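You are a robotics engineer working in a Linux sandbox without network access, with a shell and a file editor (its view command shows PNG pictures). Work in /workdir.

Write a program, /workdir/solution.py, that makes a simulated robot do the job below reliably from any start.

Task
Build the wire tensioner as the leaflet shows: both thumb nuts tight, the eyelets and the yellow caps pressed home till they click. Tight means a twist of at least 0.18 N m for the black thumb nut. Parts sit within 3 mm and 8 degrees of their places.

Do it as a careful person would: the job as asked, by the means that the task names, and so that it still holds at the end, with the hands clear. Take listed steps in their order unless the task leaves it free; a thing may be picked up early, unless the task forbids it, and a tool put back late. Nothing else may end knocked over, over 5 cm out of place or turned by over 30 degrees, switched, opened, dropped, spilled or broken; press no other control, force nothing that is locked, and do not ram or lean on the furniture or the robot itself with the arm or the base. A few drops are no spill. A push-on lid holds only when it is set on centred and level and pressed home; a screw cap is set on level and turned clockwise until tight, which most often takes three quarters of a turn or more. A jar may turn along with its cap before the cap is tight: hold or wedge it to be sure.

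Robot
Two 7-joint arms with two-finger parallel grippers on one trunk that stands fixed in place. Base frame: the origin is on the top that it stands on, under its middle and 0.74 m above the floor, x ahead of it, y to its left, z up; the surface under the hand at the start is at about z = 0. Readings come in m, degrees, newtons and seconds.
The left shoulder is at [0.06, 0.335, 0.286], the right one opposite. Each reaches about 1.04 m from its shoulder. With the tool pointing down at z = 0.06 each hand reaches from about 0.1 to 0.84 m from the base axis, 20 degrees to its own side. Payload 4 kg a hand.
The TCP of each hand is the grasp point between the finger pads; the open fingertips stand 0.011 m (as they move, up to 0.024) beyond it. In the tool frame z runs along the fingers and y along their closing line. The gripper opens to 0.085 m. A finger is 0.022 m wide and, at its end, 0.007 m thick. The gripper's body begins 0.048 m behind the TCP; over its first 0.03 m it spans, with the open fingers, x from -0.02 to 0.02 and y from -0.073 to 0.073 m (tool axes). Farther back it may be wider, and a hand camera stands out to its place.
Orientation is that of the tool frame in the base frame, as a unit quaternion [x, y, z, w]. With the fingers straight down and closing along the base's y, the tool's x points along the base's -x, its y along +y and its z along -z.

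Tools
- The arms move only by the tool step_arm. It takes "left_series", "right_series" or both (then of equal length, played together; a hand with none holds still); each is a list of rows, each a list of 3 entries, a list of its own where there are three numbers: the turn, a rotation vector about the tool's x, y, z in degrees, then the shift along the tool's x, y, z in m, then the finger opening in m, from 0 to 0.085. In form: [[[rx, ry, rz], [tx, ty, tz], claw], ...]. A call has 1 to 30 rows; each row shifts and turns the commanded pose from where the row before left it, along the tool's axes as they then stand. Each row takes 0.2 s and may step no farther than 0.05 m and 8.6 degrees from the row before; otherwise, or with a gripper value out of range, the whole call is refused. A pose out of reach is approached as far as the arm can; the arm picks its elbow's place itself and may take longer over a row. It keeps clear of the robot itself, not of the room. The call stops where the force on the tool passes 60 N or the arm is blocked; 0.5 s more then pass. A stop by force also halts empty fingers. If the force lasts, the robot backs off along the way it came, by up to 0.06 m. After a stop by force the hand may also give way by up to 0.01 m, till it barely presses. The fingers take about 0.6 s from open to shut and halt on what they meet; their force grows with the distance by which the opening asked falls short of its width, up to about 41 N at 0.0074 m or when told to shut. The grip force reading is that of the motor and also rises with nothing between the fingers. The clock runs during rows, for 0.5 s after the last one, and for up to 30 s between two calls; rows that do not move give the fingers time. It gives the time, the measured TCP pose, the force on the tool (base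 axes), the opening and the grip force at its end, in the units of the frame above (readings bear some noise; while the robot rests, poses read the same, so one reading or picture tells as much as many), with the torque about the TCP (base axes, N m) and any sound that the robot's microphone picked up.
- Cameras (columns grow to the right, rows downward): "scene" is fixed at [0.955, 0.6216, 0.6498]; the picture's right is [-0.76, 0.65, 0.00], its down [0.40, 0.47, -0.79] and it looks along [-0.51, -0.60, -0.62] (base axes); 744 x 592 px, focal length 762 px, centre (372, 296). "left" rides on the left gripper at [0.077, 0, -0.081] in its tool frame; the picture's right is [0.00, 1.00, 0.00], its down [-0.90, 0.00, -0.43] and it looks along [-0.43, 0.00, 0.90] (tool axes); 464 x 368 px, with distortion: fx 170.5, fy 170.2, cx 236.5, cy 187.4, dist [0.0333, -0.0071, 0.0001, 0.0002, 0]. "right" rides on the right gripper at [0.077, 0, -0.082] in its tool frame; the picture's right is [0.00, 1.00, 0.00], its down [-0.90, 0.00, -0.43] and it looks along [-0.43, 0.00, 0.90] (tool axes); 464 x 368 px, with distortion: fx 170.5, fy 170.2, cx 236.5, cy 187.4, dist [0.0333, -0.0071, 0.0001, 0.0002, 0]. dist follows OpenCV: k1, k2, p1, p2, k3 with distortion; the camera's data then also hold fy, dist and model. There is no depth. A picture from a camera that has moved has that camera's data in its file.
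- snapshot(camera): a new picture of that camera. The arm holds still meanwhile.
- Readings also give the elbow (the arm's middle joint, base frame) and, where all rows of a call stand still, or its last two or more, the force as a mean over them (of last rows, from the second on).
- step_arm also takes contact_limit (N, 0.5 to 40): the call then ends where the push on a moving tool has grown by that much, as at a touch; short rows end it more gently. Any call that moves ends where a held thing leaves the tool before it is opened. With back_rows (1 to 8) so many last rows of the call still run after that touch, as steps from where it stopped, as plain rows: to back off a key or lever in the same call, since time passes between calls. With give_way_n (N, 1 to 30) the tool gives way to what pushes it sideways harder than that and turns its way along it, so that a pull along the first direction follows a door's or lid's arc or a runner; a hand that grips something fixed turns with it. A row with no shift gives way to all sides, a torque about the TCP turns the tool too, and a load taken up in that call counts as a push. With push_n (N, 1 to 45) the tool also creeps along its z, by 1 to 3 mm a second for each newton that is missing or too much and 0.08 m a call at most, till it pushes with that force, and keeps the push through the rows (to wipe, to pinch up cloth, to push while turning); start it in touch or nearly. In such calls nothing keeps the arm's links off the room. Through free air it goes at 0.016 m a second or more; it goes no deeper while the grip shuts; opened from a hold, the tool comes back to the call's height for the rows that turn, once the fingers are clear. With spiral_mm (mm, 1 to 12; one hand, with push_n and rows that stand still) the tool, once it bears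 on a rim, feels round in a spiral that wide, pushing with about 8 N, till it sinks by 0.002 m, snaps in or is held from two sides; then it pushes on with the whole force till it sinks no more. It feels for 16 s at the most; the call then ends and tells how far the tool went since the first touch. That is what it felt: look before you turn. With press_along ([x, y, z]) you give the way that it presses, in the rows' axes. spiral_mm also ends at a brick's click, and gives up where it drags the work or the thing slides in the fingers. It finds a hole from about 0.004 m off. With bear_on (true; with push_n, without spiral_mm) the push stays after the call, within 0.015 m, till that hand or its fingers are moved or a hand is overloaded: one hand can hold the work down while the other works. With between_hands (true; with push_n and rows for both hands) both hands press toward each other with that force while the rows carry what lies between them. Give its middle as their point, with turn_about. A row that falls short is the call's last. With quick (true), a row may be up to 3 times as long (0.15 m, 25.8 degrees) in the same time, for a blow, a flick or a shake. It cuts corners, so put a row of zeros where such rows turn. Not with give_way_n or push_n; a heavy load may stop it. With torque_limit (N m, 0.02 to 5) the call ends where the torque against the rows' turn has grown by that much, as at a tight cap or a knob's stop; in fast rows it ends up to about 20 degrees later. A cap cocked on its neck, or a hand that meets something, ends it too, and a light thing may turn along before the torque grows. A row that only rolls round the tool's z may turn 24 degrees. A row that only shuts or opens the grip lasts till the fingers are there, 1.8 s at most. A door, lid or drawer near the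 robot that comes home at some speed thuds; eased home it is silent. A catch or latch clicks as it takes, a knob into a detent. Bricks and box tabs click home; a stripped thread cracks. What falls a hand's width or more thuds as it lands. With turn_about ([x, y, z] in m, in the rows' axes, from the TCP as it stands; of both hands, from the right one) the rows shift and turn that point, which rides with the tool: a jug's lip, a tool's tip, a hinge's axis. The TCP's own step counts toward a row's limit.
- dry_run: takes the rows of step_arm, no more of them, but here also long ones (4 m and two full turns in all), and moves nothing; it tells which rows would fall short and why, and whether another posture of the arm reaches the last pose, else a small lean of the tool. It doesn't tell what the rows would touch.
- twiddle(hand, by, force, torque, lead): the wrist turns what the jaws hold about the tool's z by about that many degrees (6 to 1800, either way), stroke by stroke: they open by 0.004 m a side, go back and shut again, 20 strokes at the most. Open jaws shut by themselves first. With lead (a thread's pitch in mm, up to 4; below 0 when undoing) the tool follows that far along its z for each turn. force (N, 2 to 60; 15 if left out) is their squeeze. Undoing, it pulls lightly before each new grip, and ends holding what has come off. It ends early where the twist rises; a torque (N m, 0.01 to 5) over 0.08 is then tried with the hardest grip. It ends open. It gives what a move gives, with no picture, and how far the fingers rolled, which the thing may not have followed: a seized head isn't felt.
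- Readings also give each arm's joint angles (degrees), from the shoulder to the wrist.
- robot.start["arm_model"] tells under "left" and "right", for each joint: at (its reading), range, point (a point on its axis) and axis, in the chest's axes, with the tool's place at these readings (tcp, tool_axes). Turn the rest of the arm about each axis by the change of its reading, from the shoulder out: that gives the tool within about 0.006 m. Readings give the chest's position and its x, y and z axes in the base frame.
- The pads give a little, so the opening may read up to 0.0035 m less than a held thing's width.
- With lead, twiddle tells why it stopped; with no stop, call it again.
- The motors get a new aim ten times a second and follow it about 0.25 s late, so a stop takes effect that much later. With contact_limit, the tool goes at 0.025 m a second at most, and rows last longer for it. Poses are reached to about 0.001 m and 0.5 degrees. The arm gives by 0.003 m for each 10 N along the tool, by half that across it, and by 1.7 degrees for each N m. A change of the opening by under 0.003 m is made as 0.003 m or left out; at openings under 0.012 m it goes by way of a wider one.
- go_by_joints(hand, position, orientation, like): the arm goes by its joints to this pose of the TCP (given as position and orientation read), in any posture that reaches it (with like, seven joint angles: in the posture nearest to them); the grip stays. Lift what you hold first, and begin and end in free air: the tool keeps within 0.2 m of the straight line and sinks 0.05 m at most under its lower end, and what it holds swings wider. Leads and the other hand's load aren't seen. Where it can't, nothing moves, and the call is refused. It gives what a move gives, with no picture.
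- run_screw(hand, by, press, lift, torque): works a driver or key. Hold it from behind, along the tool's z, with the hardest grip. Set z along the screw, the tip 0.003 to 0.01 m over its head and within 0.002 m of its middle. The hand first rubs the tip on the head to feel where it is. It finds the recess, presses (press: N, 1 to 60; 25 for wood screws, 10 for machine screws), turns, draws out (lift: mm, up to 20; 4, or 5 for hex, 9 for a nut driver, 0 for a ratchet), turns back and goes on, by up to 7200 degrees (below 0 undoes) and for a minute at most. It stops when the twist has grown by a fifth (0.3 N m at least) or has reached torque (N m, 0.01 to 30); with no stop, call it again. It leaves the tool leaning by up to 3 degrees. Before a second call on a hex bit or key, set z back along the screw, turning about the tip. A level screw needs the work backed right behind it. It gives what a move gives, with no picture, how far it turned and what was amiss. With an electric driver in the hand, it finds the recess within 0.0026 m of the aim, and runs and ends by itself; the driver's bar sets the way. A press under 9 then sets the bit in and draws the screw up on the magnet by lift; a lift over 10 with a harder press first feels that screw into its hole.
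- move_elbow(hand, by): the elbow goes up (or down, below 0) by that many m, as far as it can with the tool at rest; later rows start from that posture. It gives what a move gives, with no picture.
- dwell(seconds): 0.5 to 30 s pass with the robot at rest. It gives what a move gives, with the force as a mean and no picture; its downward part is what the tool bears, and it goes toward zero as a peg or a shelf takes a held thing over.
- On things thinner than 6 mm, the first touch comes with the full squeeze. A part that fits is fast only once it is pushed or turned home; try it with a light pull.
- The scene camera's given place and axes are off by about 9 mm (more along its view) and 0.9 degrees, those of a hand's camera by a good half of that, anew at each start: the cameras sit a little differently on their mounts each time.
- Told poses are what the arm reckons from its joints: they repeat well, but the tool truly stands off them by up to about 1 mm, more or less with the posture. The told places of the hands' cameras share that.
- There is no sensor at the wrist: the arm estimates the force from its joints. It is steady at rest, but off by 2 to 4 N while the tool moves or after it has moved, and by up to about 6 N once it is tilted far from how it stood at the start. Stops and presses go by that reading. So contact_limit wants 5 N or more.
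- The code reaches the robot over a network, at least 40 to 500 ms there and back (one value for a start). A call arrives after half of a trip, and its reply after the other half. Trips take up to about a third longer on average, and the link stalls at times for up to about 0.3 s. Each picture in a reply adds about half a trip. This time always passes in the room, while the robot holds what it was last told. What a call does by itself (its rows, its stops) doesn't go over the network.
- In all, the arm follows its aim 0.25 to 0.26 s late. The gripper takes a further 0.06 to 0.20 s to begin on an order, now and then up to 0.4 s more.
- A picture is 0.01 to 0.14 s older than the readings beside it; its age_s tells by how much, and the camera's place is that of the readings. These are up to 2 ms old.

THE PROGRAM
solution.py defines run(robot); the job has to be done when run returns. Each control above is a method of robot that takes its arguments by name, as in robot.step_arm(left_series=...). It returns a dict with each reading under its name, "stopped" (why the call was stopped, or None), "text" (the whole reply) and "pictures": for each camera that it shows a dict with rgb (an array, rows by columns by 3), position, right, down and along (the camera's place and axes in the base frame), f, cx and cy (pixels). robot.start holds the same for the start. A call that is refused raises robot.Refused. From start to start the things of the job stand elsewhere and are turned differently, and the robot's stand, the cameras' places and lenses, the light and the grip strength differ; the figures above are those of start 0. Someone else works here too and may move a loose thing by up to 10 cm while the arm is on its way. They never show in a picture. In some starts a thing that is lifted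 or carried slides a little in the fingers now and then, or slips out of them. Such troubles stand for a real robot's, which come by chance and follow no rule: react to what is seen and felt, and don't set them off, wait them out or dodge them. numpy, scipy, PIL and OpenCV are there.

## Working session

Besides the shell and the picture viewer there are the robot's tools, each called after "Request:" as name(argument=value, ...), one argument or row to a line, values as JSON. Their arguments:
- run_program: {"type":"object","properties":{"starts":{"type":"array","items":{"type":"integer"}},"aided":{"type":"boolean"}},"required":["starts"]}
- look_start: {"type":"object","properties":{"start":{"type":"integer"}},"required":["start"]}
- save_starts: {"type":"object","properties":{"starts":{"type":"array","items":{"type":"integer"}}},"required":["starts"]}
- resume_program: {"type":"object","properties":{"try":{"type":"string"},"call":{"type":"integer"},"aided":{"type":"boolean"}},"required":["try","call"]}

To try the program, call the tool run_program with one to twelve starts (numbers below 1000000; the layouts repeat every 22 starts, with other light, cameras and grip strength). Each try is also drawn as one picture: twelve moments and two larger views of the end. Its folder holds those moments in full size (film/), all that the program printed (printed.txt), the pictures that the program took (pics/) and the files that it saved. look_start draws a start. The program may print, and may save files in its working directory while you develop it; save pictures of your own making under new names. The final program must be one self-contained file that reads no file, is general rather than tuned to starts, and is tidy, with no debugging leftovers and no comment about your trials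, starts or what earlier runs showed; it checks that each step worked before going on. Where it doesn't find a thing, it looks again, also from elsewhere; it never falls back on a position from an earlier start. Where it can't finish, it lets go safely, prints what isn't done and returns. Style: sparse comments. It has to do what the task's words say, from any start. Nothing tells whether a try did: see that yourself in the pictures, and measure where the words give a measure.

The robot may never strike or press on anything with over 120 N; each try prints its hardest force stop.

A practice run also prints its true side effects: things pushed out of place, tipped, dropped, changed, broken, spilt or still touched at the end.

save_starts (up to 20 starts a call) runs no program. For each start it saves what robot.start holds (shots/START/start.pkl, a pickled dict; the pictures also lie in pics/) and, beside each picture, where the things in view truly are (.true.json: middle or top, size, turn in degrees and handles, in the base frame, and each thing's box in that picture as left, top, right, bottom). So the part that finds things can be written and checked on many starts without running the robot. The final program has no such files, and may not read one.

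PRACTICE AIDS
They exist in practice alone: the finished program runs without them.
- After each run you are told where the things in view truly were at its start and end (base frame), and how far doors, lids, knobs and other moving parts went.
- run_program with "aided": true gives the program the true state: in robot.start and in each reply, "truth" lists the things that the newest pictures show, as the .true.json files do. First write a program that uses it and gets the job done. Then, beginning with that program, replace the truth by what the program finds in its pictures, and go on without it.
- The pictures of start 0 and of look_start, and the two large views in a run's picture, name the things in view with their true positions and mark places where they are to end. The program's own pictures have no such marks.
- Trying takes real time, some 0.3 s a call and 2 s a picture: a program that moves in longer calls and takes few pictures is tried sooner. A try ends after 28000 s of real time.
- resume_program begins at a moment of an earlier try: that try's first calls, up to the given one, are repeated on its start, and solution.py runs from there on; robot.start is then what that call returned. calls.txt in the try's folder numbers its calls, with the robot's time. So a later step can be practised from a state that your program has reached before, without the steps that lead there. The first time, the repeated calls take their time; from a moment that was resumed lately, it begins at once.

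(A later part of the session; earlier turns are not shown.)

```bash
cd /workdir; cat src/c_arm.py
```

```text
# ---------------------------------------------------------------- the arms

class Chain:
    """An arm's joints (radians), from the robot's own description of them. Works on whole arrays of postures."""
    MIDDLE = np.radians([0, 45, 0, 80, 0, 60, 0])
    LEEWAY = np.radians([150, 70, 90, 61, 140, 50, 156])

    def __init__(self, model, chest):
        self.zero = np.radians(model['at'])
        self.limits = np.radians(model['range']).T
        self.points = carry(chest, np.array(model['point']))
        self.axes = np.array(model['axis']) @ chest[:3, :3].T
        self.axes /= norm(self.axes, axis=1, keepdims=True)
        self.crosses = np.array([np.cross(np.eye(3), axis) for axis in self.axes])
        self.tool = chest @ frame_from(model['tcp'], model['tool_axes'])
        self.shoulder = self.points[1]
        limbs = np.diff([*self.points[1::2], self.tool[:3, 3]], axis=0)
        self.lengths = norm(limbs, axis=1)
        self.signs = np.ones(7)
        self.signs[::2] = np.sign((self.axes[::2] * np.vstack([(0, 0, 1), limbs])).sum(1))
        self.flange = self.tool[:3, :3]
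        for axis, angle in zip('zyzyzyz', self.zero * self.signs):
            self.flange = Rotation.from_euler(axis, -angle).as_matrix() @ self.flange

    def forward(self, q):
        """The tool's pose, and each joint's point and axis."""
        T = np.tile(np.eye(4), (len(q), 1, 1))
        points, axes = np.empty((2, len(q), 7, 3))
        for i, cross in enumerate(self.crosses):
            angle = (q[:, i] - self.zero[i])[:, None, None]
            points[:, i], axes[:, i] = T[:, :3, :3] @ self.points[i] + T[:, :3, 3], T[:, :3, :3] @ self.axes[i]
            T[:, :3, :3] = T[:, :3, :3] @ (np.eye(3) + np.sin(angle) * cross + (1 - np.cos(angle)) * cross @ cross)
            T[:, :3, 3] = points[:, i] - T[:, :3, :3] @ self.points[i]
        return T @ self.tool, points, axes

    def settle(self, q, goals, rounds=4):
        """The least change of the postures that reaches the poses; NaN where it doesn't."""
        for _ in range(rounds):
            T, points, axes = self.forward(q)
            rotation = Rotation.from_matrix(goals[..., :3, :3] @ T[:, :3, :3].transpose(0, 2, 1)).as_rotvec()
            error = np.c_[goals[..., :3, 3] - T[:, :3, 3], rotation]
            slopes = np.dstack([np.cross(axes, T[:, None, :3, 3] - points), axes])
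            change = slopes @ np.linalg.solve(slopes.transpose(0, 2, 1) @ slopes + 1e-5 * np.eye(6), error[..., None])
            q = q + change[..., 0].clip(-.4, .4)
        return np.where(norm(error, axis=1, keepdims=True) < 3e-3, q, np.nan)

    def posture(self, goals):
        """The postures with the elbow up."""
        upper, fore, hand = self.lengths
        x, y, z = (goals[:, :3, 3] - hand * goals[:, :3, 2] - self.shoulder).T
        bend = np.arccos(np.clip((x * x + y * y + z * z - upper ** 2 - fore ** 2) / (2 * upper * fore), -1, .99))
        lean = np.arctan2(np.hypot(x, y), z) - np.arctan2(fore * np.sin(bend), upper + fore * np.cos(bend))
        swing = np.arctan2(y, x)
        forearm = Rotation.from_euler('ZY', np.c_[swing, lean + bend]).as_matrix()
        W = forearm.transpose(0, 2, 1) @ goals[:, :3, :3] @ self.flange.T
        wrist = np.c_[np.arctan2(W[:, 1, 2], W[:, 0, 2]), np.arccos(W[:, 2, 2].clip(-1, 1)),
                      np.arctan2(W[:, 2, 1], -W[:, 2, 0])]
        return self.settle(np.c_[swing, lean, 0 * swing, bend, wrist] * self.signs, goals)

    def strain(self, q):
        """How awkward each posture is; infinite near a joint's end or with the wrist stretched out."""
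        used = abs(q - self.MIDDLE) / self.LEEWAY
        strain = (used ** 4).sum(1) + .5 * used[:, 6] ** 2 + 4 * np.exp(-(q[:, 5] / .45) ** 2)
        return np.where((used < 1).all(1), strain, np.inf)

    def follow(self, q, poses):
        """The postures through which the robot takes the arm along the poses, or None where it can't."""
        trail = [q]
        for pose in poses:
            q = self.settle(q[None], pose, 3)[0]
            within = (abs(q) < np.maximum(self.limits[1] - .06, abs(trail[-1]) + .002)).all()
            if not within or q[5] < min(.14, trail[0][5] - .05):
                return None
            trail.append(q)
        return np.array(trail[1:])

    def spheres(self, q, hand):
        """Centres and radii of spheres that cover the hand and the limbs."""
        T, points, _ = self.forward(q)
        shoulder, elbow, wrist = points[:, 1:2], points[:, 3:4], points[:, 5:6]
        upper, fore = np.linspace(.35, 1, 5)[:, None], np.linspace(.2, 1, 5)[:, None]
        limbs = [shoulder + upper * (elbow - shoulder), elbow + fore * (wrist - elbow)]
        return np.hstack([carry(T, hand[:, :3]), *limbs]), np.r_[hand[:, 3], [.065] * 5, [.056] * 5]

    def solids(self, q):
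        T, points, _ = self.forward(q[None])
        solids = [(T[0], [cylinder(0, 0, 48, -360, -130), block(24, 0, 160, 150, -190, 25)], 20 * MM)]
        for start, (x, y, z), length in zip(points[0, 1::2], np.diff(points[0, 1::2], axis=0), self.lengths):
            limb = frame(*start, *np.degrees([np.arctan2(y, x), np.arctan2(np.hypot(x, y), z)]))
            solids.append((limb, [cylinder(0, 0, 55, -45, length / MM + 50)], 15 * MM))
        return solids


def hand_spheres(opening):
    """Rows of x, y, z and radius in the tool's frame."""
    half, tip = opening / 2 / MM, tip_length(opening) / MM
    side = ([(x, half + 3.5, tip - 3.5, 3.5) for x in (-8, 0, 8)]
            + [(x, half + 7, tip - z, 7) for x in (-5, 5) for z in (12, 22, 32)]
            + [(x, half + 15, tip - 46, 14) for x in (-7, 7)]
            + [(0, 32 + half / 2, -52, 22), (0, 50, -80, 25), (42, 20, -165, 38)])
    middle = [(0, 0, -68, 24), (-36, 0, -97, 27), (0, 0, -112, 44), (50, 0, -100, 24), (84, 0, -95, 28),
              (0, 0, -160, 51), (0, 0, -210, 51), (0, 0, -260, 51)]
    return np.vstack([side, np.multiply(side, (1, -1, 1, 1)), middle]) * MM


def line(start, goal, stride=40 * MM):
    count = int(np.ceil(max(gap(start, goal) / stride, norm(turn(start, goal)) / 7.5, 1)))
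    return [between(start, goal, k / count) for k in range(1, count + 1)]


def aloft(pose):
    return raised(pose, max(.22 - pose[2, 3], 0))


@dataclass
class Load:
    """A part in the hand: its pose in the tool's frame, whether it is `sure` to stand when it is put down,
    and pixels that it covered when it was taken."""
    kind: str
    grip: Grip
    pose: np.ndarray
    opening: float
    sure: bool
    pixels: np.ndarray = None


class Arm:
    """`pose` is where the tool is measured to be, `aim` where the rows so far have sent it."""

    def __init__(self, robot, side):
        self.robot, self.side = robot, side
        start = robot.start
        self.chain = Chain(start['arm_model'][side], frame_from(start['chest position'], start['chest axes']))
        self.mount = np.zeros(6)
        self.load = self.parking = None
        self.flights, self.clicked = [], False
        self.read(start)
        self.claw = min(self.opening, .085)
        self.first_view = View(start['pictures'][side])
        self.camera = inv(self.pose) @ self.first_view.told

    def read(self, reply):
        axes = Rotation.from_quat(reply[self.side + '_orientation']).as_matrix().T
        self.pose = self.aim = frame_from(reply[self.side + '_position'], axes)
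        self.joints = np.radians(reply[self.side + '_joint angles'])
        self.force, self.opening = np.array(reply[self.side + '_ft_force']), reply[self.side + '_opening']
        self.stopped = reply.get('stopped')
        heard = ' '.join(text for text in reply.get('text', '').splitlines() if text.startswith('heard'))
        if 'snap' in heard or 'pop' in heard:
            self.clicked = heard.rfind('snap') > heard.rfind('pop')

    def call(self, control, **arguments):
        try:
            reply = getattr(self.robot, control)(**arguments)
        except self.robot.Refused as refusal:
            raise Retry(f'{control} was refused: {refusal}') from None
        self.read(reply)
        return reply

    def view(self):
        return View(self.robot.snapshot(camera=self.side)['pictures'][self.side], self.mount)

    def held_in(self, view):
        """The kind of the held part and its pose when the picture was taken, in a list."""
        return [(self.load.kind, view.told @ inv(self.camera) @ self.load.pose)] if self.load else []

    def rows(self, poses):
        return [[turn(a, b).round(5).tolist(), (inv(a) @ b)[:3, 3].round(7).tolist(), self.claw]
                for a, b in zip([self.aim, *poses], poses)]

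    def play(self, poses, **options):
        rows = self.rows(poses)
        for first in range(0, len(rows), 30):
            self.call('step_arm', **{self.side + '_series': rows[first:first + 30]}, **options)
            if self.stopped:
                break
        else:
            self.aim = poses[-1]
        if self.has_lost_load():
            raise Retry(f'the {self.load.kind} slipped out of the fingers')

    def has_lost_load(self):
        return self.load and self.opening < .6 * self.load.opening

    def is_caught(self):
        """Whether the held part stays behind at a light pull; the pull is then taken back."""
        start, force = self.pose, self.force[2]
        self.play([raised(start, 5 * MM)])
        caught = self.pose[2, 3] - start[2, 3] < 2 * MM and force - self.force[2] > 5
        if caught:
            self.play([start])
        return caught

    def allows(self, poses):
        rows = self.rows(poses[::-(len(poses) // 31 + 1)][::-1])
        return 'short' not in self.robot.dry_run(**{self.side + '_series': rows})['text']

    def is_at(self, goal, within=2.5 * MM):
        return gap(self.pose, goal) < within and norm(turn(self.pose, goal)) < 1.5

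    def move(self, goal, within=2.5 * MM):
        """Goes straight through free air, and mends what it misses."""
        for _ in range(3):
            self.play(line(self.aim, goal))
            self.aim = between(self.aim, self.pose, .6 if self.is_at(goal) else 1)
            if self.stopped or self.is_at(goal, within):
                break
        if self.stopped or not self.is_at(goal):
            raise Retry(f'the {self.side} hand did not get there: {self.stopped or "out of reach"}')

    def feel(self, goal):
        """Goes slowly toward the goal, as far as the first touch."""
        start = self.aim
        self.play(line(start, goal, 3 * MM), contact_limit=6)
        if self.stopped:
            way = goal[:3, 3] - start[:3, 3]
            self.aim = between(start, goal, (self.pose - start)[:3, 3] @ way / (way @ way))

    def dab(self, place):
        """Hops to above the place and presses lightly on it; returns how far below it the tool got."""
        above = raised(place, 3 * MM)
        clear = raised(self.aim, above[2, 3] - self.aim[2, 3])
        self.play([clear, clear, above, above, raised(place, -4 * MM)])
        return place[2, 3] - self.pose[2, 3]

    def search(self, place, depth, dabs):
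        """Dabs ever farther round the place till the held part sinks that much deeper than before,
        then lets the hole centre it."""
        sunk = [0.]
        for k in range(dabs):
            x, y = .8 * MM * np.sqrt(k) * np.array([np.cos(2.4 * k), np.sin(2.4 * k)])
            sunk.append(self.dab(frame(x, y) @ place))
            if sunk[-1] > depth + max(min(sunk[-5:-1]), 0):
                self.play([frame(*(self.pose - self.aim)[:3, 3] - (0, 0, 3 * MM)) @ self.aim])
                return True
        return False

    def press(self, force, floor):
        """Pushes down, giving way sideways, till something clicks home; then eases off without pulling."""
        start = self.force
        for _ in range(24):
            if self.clicked or self.force[2] > force or self.pose[2, 3] < floor:
                break
            sideways = np.clip(.2 * (self.force - start)[:2], -.8, .8)
            self.play([frame(*sideways * MM, -2 * MM) @ self.aim])
            if self.stopped:
                return
        self.play([raised(self.aim, max(self.pose[2, 3] - self.aim[2, 3] - MM, 0))])

    def set_claw(self, claw):
        self.claw = claw
        self.play([self.aim])

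    def let_go(self):
        opening, self.load = self.load.grip.opening, None
        self.set_claw(opening)

    def hand(self):
        """Spheres round the hand and what it holds."""
        if not self.load:
            return hand_spheres(max(self.opening, self.claw))
        kind = KINDS[self.load.kind]
        points = kind.outline[::3, :3] * (1, 1, .5)
        radii = np.full(len(points), kind.height / 2 + 2 * MM)
        return np.vstack([hand_spheres(self.load.grip.width), np.c_[carry(self.load.pose, points), radii]])

    def lift_elbow(self):
        upright = self.chain.posture(self.pose[None])[0]
        elbows = self.chain.forward(np.array([self.joints, upright]))[1][:, 3]
        if norm(elbows[0] - elbows[1]) > .07:
            self.call('move_elbow', hand=self.side, by=.2)

    def swing(self, posture):
        """Goes by the joints, well above the table."""
        goal = self.chain.forward(posture[None])[0][0]
        self.move(aloft(self.pose))
        self.call('go_by_joints', hand=self.side, position=goal[:3, 3].tolist(), like=np.degrees(posture).tolist(),
                  orientation=Rotation.from_matrix(goal[:3, :3]).as_quat().tolist())

    def unwind(self):
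        """Takes the usual posture where the arm stands twisted."""
        upright = self.chain.posture(aloft(self.pose)[None])[0]
        upright[6] = np.clip(upright[6] + 2 * np.pi * np.round((self.joints[6] - upright[6]) / 2 / np.pi), -2.7, 2.7)
        if np.isfinite(upright).all() and abs(self.joints - upright)[:6].max() > np.radians(70):
            self.swing(upright)

    def path(self, postures):
        """Tool poses, a row apart, as the joints go straight from one posture to the next."""
        poses = []
        for a, b in zip(postures, postures[1:]):
            fine = self.chain.forward(np.linspace(a, b, 300))[0]
            fine[:, 2, 3] = np.maximum(fine[:, 2, 3], np.linspace(fine[0, 2, 3], fine[-1, 2, 3], 300))
            rows = np.cumsum(np.maximum(gap(fine[:-1], fine[1:]) / .04, norm(turn(fine[:-1], fine[1:]), axis=1) / 7))
            marks = np.linspace(0, rows[-1], int(rows[-1]) + 2)[1:]
            poses += poses[-1:] + list(fine[1:][np.searchsorted(rows, marks - 1e-9)])
        return poses

    def paced(self, poses, postures):
        """More rows wherever a joint would have to hurry, for the robot would swing the elbow out instead."""
        counts = np.ceil(np.degrees(abs(np.diff(postures, axis=0))).max(1) / 8.5).astype(int).clip(1)
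        return [between(a, b, k / n) for a, b, n in zip([self.aim, *poses], poses, counts) for k in range(1, n + 1)]
```

```bash
cd /workdir; cat src/d_bench.py; sed -n 1,330p src/e_job.py
```

```text
# ---------------------------------------------------------------- what is known of the table

ARM_BASES = np.array([(.06, .335), (.06, -.335)])
ROBOT = [(frame(), [cylinder(0, 0, 50, 0, 110), block(-22, 0, 176, 60, 82, 108)], 6 * MM),
         (frame(-.015, 0, .1, pitch=-15.7), [cylinder(0, 0, 26, 0, 650)], 15 * MM),
         (frame(), [cylinder(*base / MM, 47, 0, 300) for base in ARM_BASES], 12 * MM)]
BEHIND = [(frame(), [block(-660, 0, 1000, 3000, -100, 120)], 0)]
SLACKS = (0., 2 * MM, 4 * MM, 6 * MM)


class Bench:
    def __init__(self):
        self.plate = self.leaflet = self.sought = None
        self.lever = LEVER_SEAT
        self.things, self.fitted = [], []
        self.slack = 0.
        x, y = grid(np.arange(-.2, 1.08, .025), np.arange(-.7, .71, .025))
        self.cells = np.c_[x, y, 0 * x]
        self.unseen = np.ones(len(x))
        self.bare = np.zeros(len(x), bool)
        self.footholds = list(ARM_BASES)

    def seat(self, step):
        base = self.plate @ self.lever if step.on_lever else self.plate
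        return base @ (self.lever if step.kind == 'lever' else step.seat)

    def fixtures(self, slack=0.):
        """The robot's own body, the room behind it, the leaflet and the wall at its back."""
        robot = [(pose, prisms, max(margin - slack, 6 * MM)) for pose, prisms, margin in ROBOT] + BEHIND
        if self.leaflet is None:
            return robot
        face = self.leaflet @ frame(pitch=-LEAFLET_SLOPE)
        wall = frame(yaw=90 * round(yaw_of(self.leaflet) / 90))
        back = wall[:2, 0]
        wall = wall @ frame(max(self.leaflet[:2, 3] @ back + LEAFLET_DEPTH * MM, (ARM_BASES @ back).max() + .11))
        return robot + [
            (face, [block(LEAFLET_FACE / 2, 0, LEAFLET_FACE, LEAFLET_WIDTH, -5, 0)], 12 * MM - slack),
            (self.leaflet, [block(LEAFLET_DEPTH / 2, 0, LEAFLET_DEPTH, LEAFLET_WIDTH, 0, 4)], 8 * MM - slack),
            (wall, [block(1000, 0, 2000, 6000, -100, 3000)], 10 * MM)]

    def solids(self, without=None):
        """Everything to keep clear of; `slack` comes off the margins where a part is hemmed in."""
        solids = [(thing.pose, thing.prisms, MM + .008 * thing.seen_from - self.slack * (1 if thing.kind else 2))
                  for thing in self.things if thing is not without]
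        if self.plate is not None:
            solids += [(self.plate, PLATE, .5 * MM)] + self.built()
        return solids + self.fixtures(self.slack)

    def built(self):
        return [(self.seat(step), KINDS[step.kind].prisms, 0) for step in self.fitted]

    def above_ground(self, points):
        return np.minimum(points[..., 2], distance_to([(self.plate, [block(0, 0, 300, 150, -50, 12)], 0)], points))

    def ground_at(self, point):
        on_plate = self.plate is not None and distance_to([(self.plate, PLATE[:1], 0)], point * (1, 1, 0)) < 3 * MM
        return PLATE_TOP if on_plate else 0.

    def is_loose(self, thing, view, held):
        """Whether a sighting is neither of the plate's own, nor of the robot's, nor of a held or fitted part."""
        expected = (self.sought and thing.colour == KINDS[self.sought].colour
                    or thing.kind and any(old.kind and old.covers(thing) for old in self.things))
        fixtures = self.fixtures(SLACKS[-1] if expected else 0.)
        if distance_to(fixtures, thing.pose[:3, 3]) < 0 or thing.is_raised and not expected:
            return False
        ray = np.linspace(raised(thing.pose, thing.prisms[0][6] / 2)[:3, 3], view.eye, 120)
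        parts = ([(KINDS[name], pose, .2 * KINDS[name].length * MM) for name, pose in held]
                 + [(KINDS[step.kind], self.seat(step), 0) for step in self.fitted])
        alike = [(pose, kind.prisms, margin) for kind, pose, margin in parts
                 if kind.colour == thing.colour or not thing.kind]
        return distance_to(alike, ray).min() > (6 if thing.is_raised else 2) * MM

    def sightings(self, view, held):
        """The loose things in a picture; a part that has gone missing is also sought where it touches others."""
        known = [thing for thing in self.things if thing.askew or self.sought and thing.kind and thing.checked]
        cut = [thing.solid for thing in known]
        if self.sought:
            cut += [(self.plate, PLATE[1:] + LABELS, 0)] + self.built() + ROBOT
        things = sight(view, self.ground_at, cut)
        if self.sought:
            touching = [new for new in seek(view, self.sought, self.ground_at)
                        if not any(thing.kind and thing.covers(new) for thing in things + known)]
            things = sight(view, self.ground_at, cut + [thing.solid for thing in touching]) + touching
        parts = [thing for thing in things if thing.kind]
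        things = [thing for thing in things if thing.kind or not any(part.covers(thing) for part in parts)]
        return [thing for thing in things if self.is_loose(thing, view, held)]

    def note(self, view, held):
        """Brings the list of things up to date; returns those that the picture shows."""
        shown = []
        for new in self.sightings(view, held):
            same = [old for old in self.things if old not in shown and old.covers(new)]
            if same:
                new = min(same, key=lambda old: gap(old.pose, new.pose)).merge(new)
            else:
                self.things.append(new)
            shown.append(new)

        def bare(points, size):
            values, seen = view.read(shrunk(view.ground, size), points)
            seen &= norm(points - view.eye, axis=-1) < min(.55, 1.9 * view.eye[2])
            return values & seen, seen

        def is_stale(old):
            return (bare(old.middle[None], 7)[0][0]
                    or not old.askew and any(new.kind and new.seen_from < .3 and old.covers(new) for new in shown))

        empty, seen = bare(self.cells, 11)
        self.unseen *= np.where(empty, 0, np.where(seen, .6, 1))
        self.bare |= empty
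        self.things = [thing for thing in self.things if thing in shown or not is_stale(thing)]
        self.sort_lookalikes()
        return shown

    def wanted(self, kind):
        return sum(step.kind == kind and step not in self.fitted for step in STEPS)

    def of_kind(self, kind):
        return [thing for thing in self.things if thing.kind == kind]

    def sort_lookalikes(self):
        """Steel looks darker than a pad from some side or other; the grip tells for sure."""
        unsure = sorted((thing for thing in self.things if thing.kind in LOOKALIKE and not thing.felt),
                        key=lambda thing: thing.whiteness)
        discs = self.wanted('disc') - sum(thing.felt for thing in self.of_kind('disc'))
        pads = self.wanted('pad') - sum(thing.felt for thing in self.of_kind('pad'))
        for i, thing in enumerate(unsure):
            whole = len(unsure) >= discs + pads or min(discs, pads) <= 0
            thing.kind = 'disc' if (i < discs if whole else thing.whiteness < .9) else 'pad'
            thing.prisms = KINDS[thing.kind].prisms

    def lies_free(self, thing):
        feet = carry(thing.pose, KINDS[thing.kind].outline[:, :3] * (1, 1, 0))
        apart = thing.felt or distance_to(self.solids(thing)[:-len(self.fixtures())], feet).min() > 0
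        return apart and thing.support > .55 and not thing.askew

    def strokes(self, thing):
        """Ways to slide a part toward the open and within reach, on its top and then from behind: the places where
        the fingertips may begin, the likeliest first, and how they go from there."""
        body = carry(thing.pose, corners(KINDS[thing.kind].body))
        top, foot = (np.r_[thing.middle[:2], z] for z in (body[:, 2].max(), self.ground_at(thing.middle) + 3 * MM))
        ways = frame(yaw=np.arange(0, 360, 15))[:, :3, 0]
        lanes = top - (0, 0, 3 * MM) + np.linspace(0, 40 * MM, 5)[:, None, None] * ways
        room = distance_to(self.solids(), lanes) - 2 * np.maximum(norm(lanes, axis=2) - .8, 0)
        gains = room.mean(0) - room[0]
        best = ways[gains.argmax()]
        yield True, top + np.outer([0, 2.5 * MM, 5 * MM], best), 25 * MM * best
        for i in np.argsort(-gains)[:(gains > 0).sum()]:
            behind = foot + (((body - foot) @ ways[i]).min() - 14 * MM) * ways[i]
            yield False, behind + np.outer([0, 4, -4, 8, -8], np.cross(ways[i], (0, 0, MM))), 50 * MM * ways[i]

    def free_spots(self, radius):
        """Places seen bare, with that much room, between things that are known to stand on the table."""
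        cells = self.cells[self.bare]
        cells = cells[Delaunay(self.footholds).find_simplex(cells[:, :2]) >= 0]
        room = distance_to(self.solids(), cells + (0, 0, 5 * MM))
        return cells[room > min(radius, room.max() - 10 * MM)]


# ---------------------------------------------------------------- getting about

NO_HAND = np.empty((0, 4))


def approach(poses, step=None):
    """Where the hand starts straight down and where it works; on the table, first where it stops to look."""
    if step:
        return np.stack([raised(poses, max(step.entry + 10 * MM, 25 * MM)), poses])
    near = poses @ frame(25 * MM * poses[..., 2, 0], 0, 25 * MM * poses[..., 2, 2])
    return np.stack([raised(poses @ frame(z=-40 * MM), 40 * MM), near, poses])


class Pilot:
    """Moves one arm at a time clear of everything known, the other one parked."""

    def __init__(self, robot, bench):
        self.bench = bench
        self.arms = [Arm(robot, side) for side in ('left', 'right')]
        self.shunned = []
        self.choose_parking()

    def other(self, arm):
        return self.arms[arm is self.arms[0]]

    def is_parked(self, arm):
        return arm.is_at(arm.parking)

    def around(self, arm, radii, swings, heights, tilts=(0,)):
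        """Tool poses round the arm's shoulder, the camera outward; swings count toward the arm's own side."""
        radius, swing, z, tilt = grid(radii, swings, heights, tilts)
        x, y, _ = arm.chain.shoulder
        swing = swing * np.sign(y)
        angle = np.radians(swing)
        return tool_frame(x + radius * np.cos(angle), y + radius * np.sin(angle), z, swing, tilt)

    def choose_parking(self):
        for arm in self.arms:
            poses = self.around(arm, [.33], [50, 35, 20, 10, 0, -10], [.25, .33, .41])
            centres, radii = arm.chain.spheres(arm.chain.posture(poses), hand_spheres(.085))
            room = (distance_to(self.bench.fixtures(), centres) - radii).min(1)
            liking = poses[:, 1, 3] * np.sign(arm.chain.shoulder[1]) - .3 * poses[:, 2, 3] + 50 * np.minimum(room, .02)
            arm.parking = poses[np.argmax(liking - self.wariness(arm, poses[None]))]

    def wariness(self, arm, stages):
        """Grows with each mishap that the arm has had near a column of poses."""
        return sum(3 * ((gap(pose, stages) < .03) & (abs(stages - pose).max((2, 3)) < .3)).any(0)
                   for side, pose in self.shunned if side == arm.side)

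    def room(self, arm, postures, hand, others, without=None):
        """Each posture's distance from the nearest obstacle, and from the table."""
        centres, radii = arm.chain.spheres(postures, hand)
        solids = self.bench.solids(without) + self.other(arm).chain.solids(others)
        if without:
            solids.append(without.solid)
        return (distance_to(solids, centres) - radii).min(1), (centres[..., 2] - radii).min(1)

    def effort(self, arm, stages, opening, target=None):
        """How awkward it is to go through each column of poses; infinite where it can't be done."""
        other = self.other(arm)
        postures = arm.chain.posture(stages.reshape(-1, 4, 4)).reshape(len(stages), -1, 7)
        effort = np.max([arm.chain.strain(q) for q in postures], axis=0)
        able = np.isfinite(effort)
        if able.any():
            parked = other.chain.posture(other.parking[None])[0]
            rooms = self.room(arm, postures[:, able].reshape(-1, 7), hand_spheres(opening), parked, target)
            room, height = np.reshape(rooms, (2, len(stages), -1))
            tight = (1 - np.minimum(room / (15 * MM), 1)).sum(0)
            effort[able] += np.where(np.minimum(room, height).min(0) > 0, .7 * tight, np.inf)
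        return effort + self.wariness(arm, stages)

    def grip_efforts(self, arm, poses, choices, step=None, target=None):
        """The effort of each grip (rows) on a part at each pose (columns)."""
        efforts = np.empty((len(choices), len(poses)))
        for opening in {grip.opening for grip in choices}:
            alike = [i for i, grip in enumerate(choices) if grip.opening == opening]
            tools = np.concatenate([poses @ choices[i].pose for i in alike])
            efforts[alike] = self.effort(arm, approach(tools, step), opening, target).reshape(len(alike), -1)
        return efforts

    def look_down(self, arm, pose):
        """Goes above the pose, turned as little as lets the camera see the plate steeply."""
        heading, tilt, rise = grid(yaw_of(pose) + np.arange(-180, 180, 30), [-30, -15, 0, 15, 30, 40], [.055, .11])
        poses = tool_frame(*pose[:2, 3], pose[2, 3] + rise, heading, tilt)
        dislike = norm(turn(pose, poses), axis=1) / 20 + 20 * rise + np.maximum(-tilt, 0) / 2
        self.travel(arm, poses[np.argmin(self.effort(arm, poses[None], arm.opening) + dislike)])

    def clearance(self, arm, sweeps):
        """The least room along each run of postures."""
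        room = np.min(self.room(arm, sweeps.reshape(-1, 7), arm.hand(), self.other(arm).joints), axis=0)
        return room.reshape(sweeps.shape[:-1]).min(-1)

    def detours(self, arm, start, end, need):
        """Grows a tree of clear steps from either end; gives the ways on which the two meet."""
        def nearest(postures, branches):
            tips = np.array([branch[-1] for branch in branches])
            index = norm(postures[:, None] - tips, axis=2).argmin(1)
            clear = self.clearance(arm, np.linspace(postures, tips[index], 16, axis=1)) > need
            return [branches[i] + [posture] for i, posture in zip(index[clear], postures[clear])], np.flatnonzero(clear)

        chain, random = arm.chain, np.random.default_rng(len(self.shunned))
        open_air = chain.posture(self.around(arm, [.32, .45], np.arange(-75, 46, 15), [.2, .34]))
        lowest = chain.forward(np.array([start, end]))[0][:, 2, 3].min()
        trees = [[start]], [[end]]
        for growing, other in [trees, trees[::-1]] * 10:
            open_air[:, 6] = random.uniform(*sorted([start[6], end[6]]), len(open_air))
            nearby = [growing[i][-1] for i in random.integers(len(growing), size=70)]
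            aims = np.vstack([open_air[::2], nearby + random.normal(0, (.07, .1, 0, .14, .1, .14, .2), (70, 7))])
            aims = aims[np.isfinite(chain.strain(aims)) & (chain.forward(aims)[0][:, 2, 3] > lowest)]
            grown = nearest(aims, growing)[0]
            if grown:
                growing += grown
                joined = nearest(np.array([way[-1] for way in grown]), other)
                ways = [grown[i] + rest[-2::-1] for rest, i in zip(*joined)]
                for way in sorted(ways, key=lambda way: norm(np.diff(way, axis=0), axis=1).sum())[:6]:
                    yield way if growing is trees[0] else way[::-1]

    def clear_route(self, arm, goal, onward):
        """Tries ways through the joints' space: straight, over the top, then round about."""
        chain, others, refusals = arm.chain, self.other(arm).joints, 0
        start, end = chain.settle(arm.joints[None], arm.pose)[0], chain.posture(goal[None])[0]
        if not np.isfinite([start, end]).all():
            return None
        need = min(self.clearance(arm, start[None]), np.clip(self.clearance(arm, end[None]), 0, 15 * MM)) - 3 * MM
        plain = [[start, end]] + [[start, chain.settle(start[None], raised(arm.pose, height), 8)[0],
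                                   chain.posture(raised(goal, height)[None])[0], end] for height in (.05, .12, .2)]
        for route in concatenated(plain, self.detours(arm, start, end, need)):
            poses = arm.path(route) if np.isfinite(route).all() else None
            trail = chain.follow(arm.joints, poses + onward) if poses else None
            if trail is None or onward and self.room(arm, trail[len(poses):], NO_HAND, others)[0].min() < -10 * MM:
                continue
            trail = np.vstack([arm.joints, trail[:len(poses)]])
            sweep = np.linspace(trail[:-1], trail[1:], 5).reshape(-1, 7)
            if self.clearance(arm, sweep) > min(need, max(need - 5 * MM, 0)):
                if arm.allows(poses + onward):
                    return arm.paced(poses, trail)
                refusals += 1
                if refusals == 4:
                    break
        return None

    def travel(self, arm, goal, then=None):
        """Takes the hand through free air to the goal, such that it can `then` go straight on."""
        if not self.is_parked(self.other(arm)):
            self.park(self.other(arm))
        self.fly(arm, goal, [] if then is None else line(goal, then))

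    def swing_over(self, arm, goal):
        posture = arm.chain.posture(aloft(goal)[None])[0]
        sweep = np.linspace(arm.chain.settle(arm.joints[None], aloft(arm.pose), 8)[0], posture, 60)
        if np.isfinite(sweep).all() and self.clearance(arm, sweep) > 10 * MM:
            arm.swing(posture)

    def retrace(self, arm):
        """Backs out of a dead end, the way that the hand came."""
        if arm.flights:
            way = arm.flights.pop()[::-1]
            poses = line(arm.aim, way[0]) + way
            trail = arm.chain.follow(arm.joints, poses)
            if trail is not None and self.clearance(arm, trail) > min(self.clearance(arm, trail[:1]), 0) - 3 * MM:
                arm.play(poses)

    def fly(self, arm, goal, onward):
        try:
            poses = self.clear_route(arm, goal, onward)
            for remedy in (arm.lift_elbow, lambda: self.swing_over(arm, goal), arm.unwind, lambda: self.retrace(arm)):
                if poses is None:
                    remedy()
                    poses = self.clear_route(arm, goal, onward)
            if poses is None:
                raise Retry(f'no clear way for the {arm.side} arm')
            way = [arm.aim] + poses
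            arm.play(poses)
            arm.aim = arm.pose
            if arm.stopped or gap(arm.pose, goal) > .02:
                raise Retry(f'the {arm.side} arm was held up: {arm.stopped}')
            arm.flights = [] if goal is arm.parking else arm.flights + [way]
            if not arm.is_at(goal):
                arm.move(goal)
            arm.lift_elbow()
        except Retry:
            self.shunned.append((arm.side, goal))
            raise

    def park(self, arm):
        self.rise(arm)
        try:
            self.fly(arm, arm.parking, [])
        except Retry:
            self.choose_parking()
            raise

    def rise(self, arm):
        """Straight up, till the hand is above everything on the table; backward where the robot's body bars that."""
        hand = arm.hand()
        short = .07 - (carry(arm.pose, hand[:, :3])[:, 2] - hand[:, 3]).min()
        try:
            if short > 5 * MM:
                arm.move(raised(arm.pose, short))
        except Retry:
            if arm.stopped or arm.has_lost_load():
                raise
            arm.move(arm.pose @ frame(z=-50 * MM))


# ---------------------------------------------------------------- the job

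# At first these parts only settle a little into their place: by at least this much more than beside it.
SHALLOW = {'pad': .7 * MM, 'nut': MM, 'eyelet': MM}


@dataclass
class Pick:
    arm: Arm
    thing: Thing
    grip: Grip
    turn: np.ndarray
    direct: bool
    effort: float

    @property
    def pose(self):
        return self.thing.pose @ self.turn @ self.grip.pose


class Builder:
    def __init__(self, robot):
        self.robot, self.bench = robot, Bench()
        self.pilot = Pilot(robot, self.bench)
        self.arms = self.pilot.arms
        self.plate_moved = False
        self.lost_at = self.searched = None
        self.balks = 0
        self.shown, self.clicked = [], []
        self.tries, self.slides, self.turned = Counter(), Counter(), Counter()

    # ---- looking

    def look(self, arm):
        view = arm.view()
        self.plate_moved |= self.bench.plate is not None and plate_has_left(view, self.bench.plate)
        self.shown = self.bench.note(view, arm.held_in(view))
        return view

    def scene(self):
        return View(self.robot.snapshot(camera='scene')['pictures']['scene'])

    def survey(self, found, focus, spread=.45):
        """Looks from place after place, each showing the most of what is unseen near the focus."""
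        bench, views, options = self.bench, [], []
        for arm in self.arms:
            poses = self.pilot.around(arm, [.3, .42, .54, .66], np.arange(-100, 61, 20), [.16, .26], [-15, 0, 25])
            for pose in poses[self.pilot.effort(arm, poses[None], .085) < 2.5]:
                eye = pose @ arm.camera
                pixels = arm.first_view.project(bench.cells, eye)
                near = norm(bench.cells - eye[:3, 3], axis=1) < min(.5, 1.7 * eye[2, 3])
                options.append((arm, pose, near & arm.first_view.shows(pixels, 15) & (pixels[:, 1] < 210)))
        away = np.where(distance_to(bench.fixtures(), bench.cells) > 0, norm(bench.cells - focus, axis=1), np.inf)
        for k in range(16):
            if found(views) or not options:
                break
            likely = np.exp(-(away / min(spread + .04 * k, .45)) ** 2)
            gains = [(bench.unseen * likely)[cells].sum() / (1 + gap(arm.pose, pose) + self.pilot.is_parked(arm))
                     for arm, pose, cells in options]
            arm, pose, _ = options.pop(int(np.argmax(gains)))
            with suppress(Retry):
                self.pilot.travel(arm, pose)
                views.append(self.look(arm))
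        return views

    def views_of_plate(self, arm, place):
        """Pictures from all round the wrist's range."""
        heading, tilt, away = grid(np.arange(0, 360, 15), [0, 20], [.25, .32])
        poses = tool_frame(*place[:3, 3], heading, tilt) @ frame(.18 * away - .077, 0, .081 - away)
        effort = self.pilot.effort(arm, poses[None], .085) + 5 * away
        rolls = np.degrees(arm.chain.posture(poses)[:, 6])
        views = []
        for i, roll in enumerate(np.array([115, 40, -40, -115]) * (1 if arm.joints[6] > 0 else -1)):
            choice = effort + abs(rolls - roll) / 15 + abs(tilt - 20 * (i % 2)) / 20
            choice[~np.isfinite(effort)] = np.inf
            if np.isfinite(choice.min()):
                effort[choice.argmin()] = np.inf
                with suppress(Retry):
                    self.pilot.travel(arm, poses[choice.argmin()])
                    views.append(arm.view())
        return views

    def views_round(self, thing, size):
        """Close, slanting pictures of a thing from three sides."""
        middle, options, views = thing.middle, [], []
        circle = np.arange(0, 360, 30)
        bearing, heading, tilt, away = grid(circle, circle, [0, 20], np.add([.16, .21], .6 * size))
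        sides = frame(yaw=bearing, pitch=38)[:, :3, 2]
        rays = middle + sides * np.linspace(.03, .15, 13)[:, None, None]
        hidden = np.clip(6 - distance_to(self.bench.solids(thing), rays).min(0) / (2 * MM), 0, 14)
        eyes = frame(*(middle + away[:, None] * sides).T) @ tool_frame(0, 0, 0, heading, tilt)
        for arm in self.arms:
            poses = eyes @ frame(*-arm.camera[:3, 3])
            pixels = arm.first_view.project(middle[None], poses @ arm.camera)[:, 0]
            effort = self.pilot.effort(arm, poses[None], arm.claw) + 20 * away + hidden + self.pilot.is_parked(arm)
            effort[~arm.first_view.shows(pixels, 70) | (pixels[:, 1] > 180)] = np.inf
            options.append((np.sort(effort)[:60].clip(0, 20).sum(), arm, poses, effort))
        _, arm, poses, effort = min(options, key=lambda option: option[0])
        for _ in range(5):
            best = np.argmin(effort + norm(turn(arm.pose, poses), axis=1) / 90)
            if len(views) == 3 or np.isinf(effort[best]):
                break
            effort += 8 * np.maximum(np.cos(np.radians(bearing - bearing[best])) + .2, 0)
            with suppress(Retry):
                self.pilot.travel(arm, poses[best])
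                views.append(self.look(arm))
        return views

    def locate_plate(self, arm, play):
        """Finds the plate exactly, and on it how the hand's camera sits."""
        views = self.views_of_plate(arm, self.bench.plate)
        rough = find_plate(views) if views else None
        if rough is None:
            raise Retry('the plate is not to be seen')
        tries = [fit(views, PLATE_OUTLINE, rough @ frame(yaw=yaw), (12, 8, 5, 3, 2, 1.5, 1.5), play=play)
                 for yaw in (0, 180)]
        plate, support, mount = max(tries, key=lambda result: result[1])
        if support < .4:
            raise Retry('the plate is not to be made out')
        self.bench.plate, self.plate_moved, arm.mount = plate, False, mount
        for view in views:
            view.remount(mount)
            self.bench.note(view, arm.held_in(view))
        return views
```

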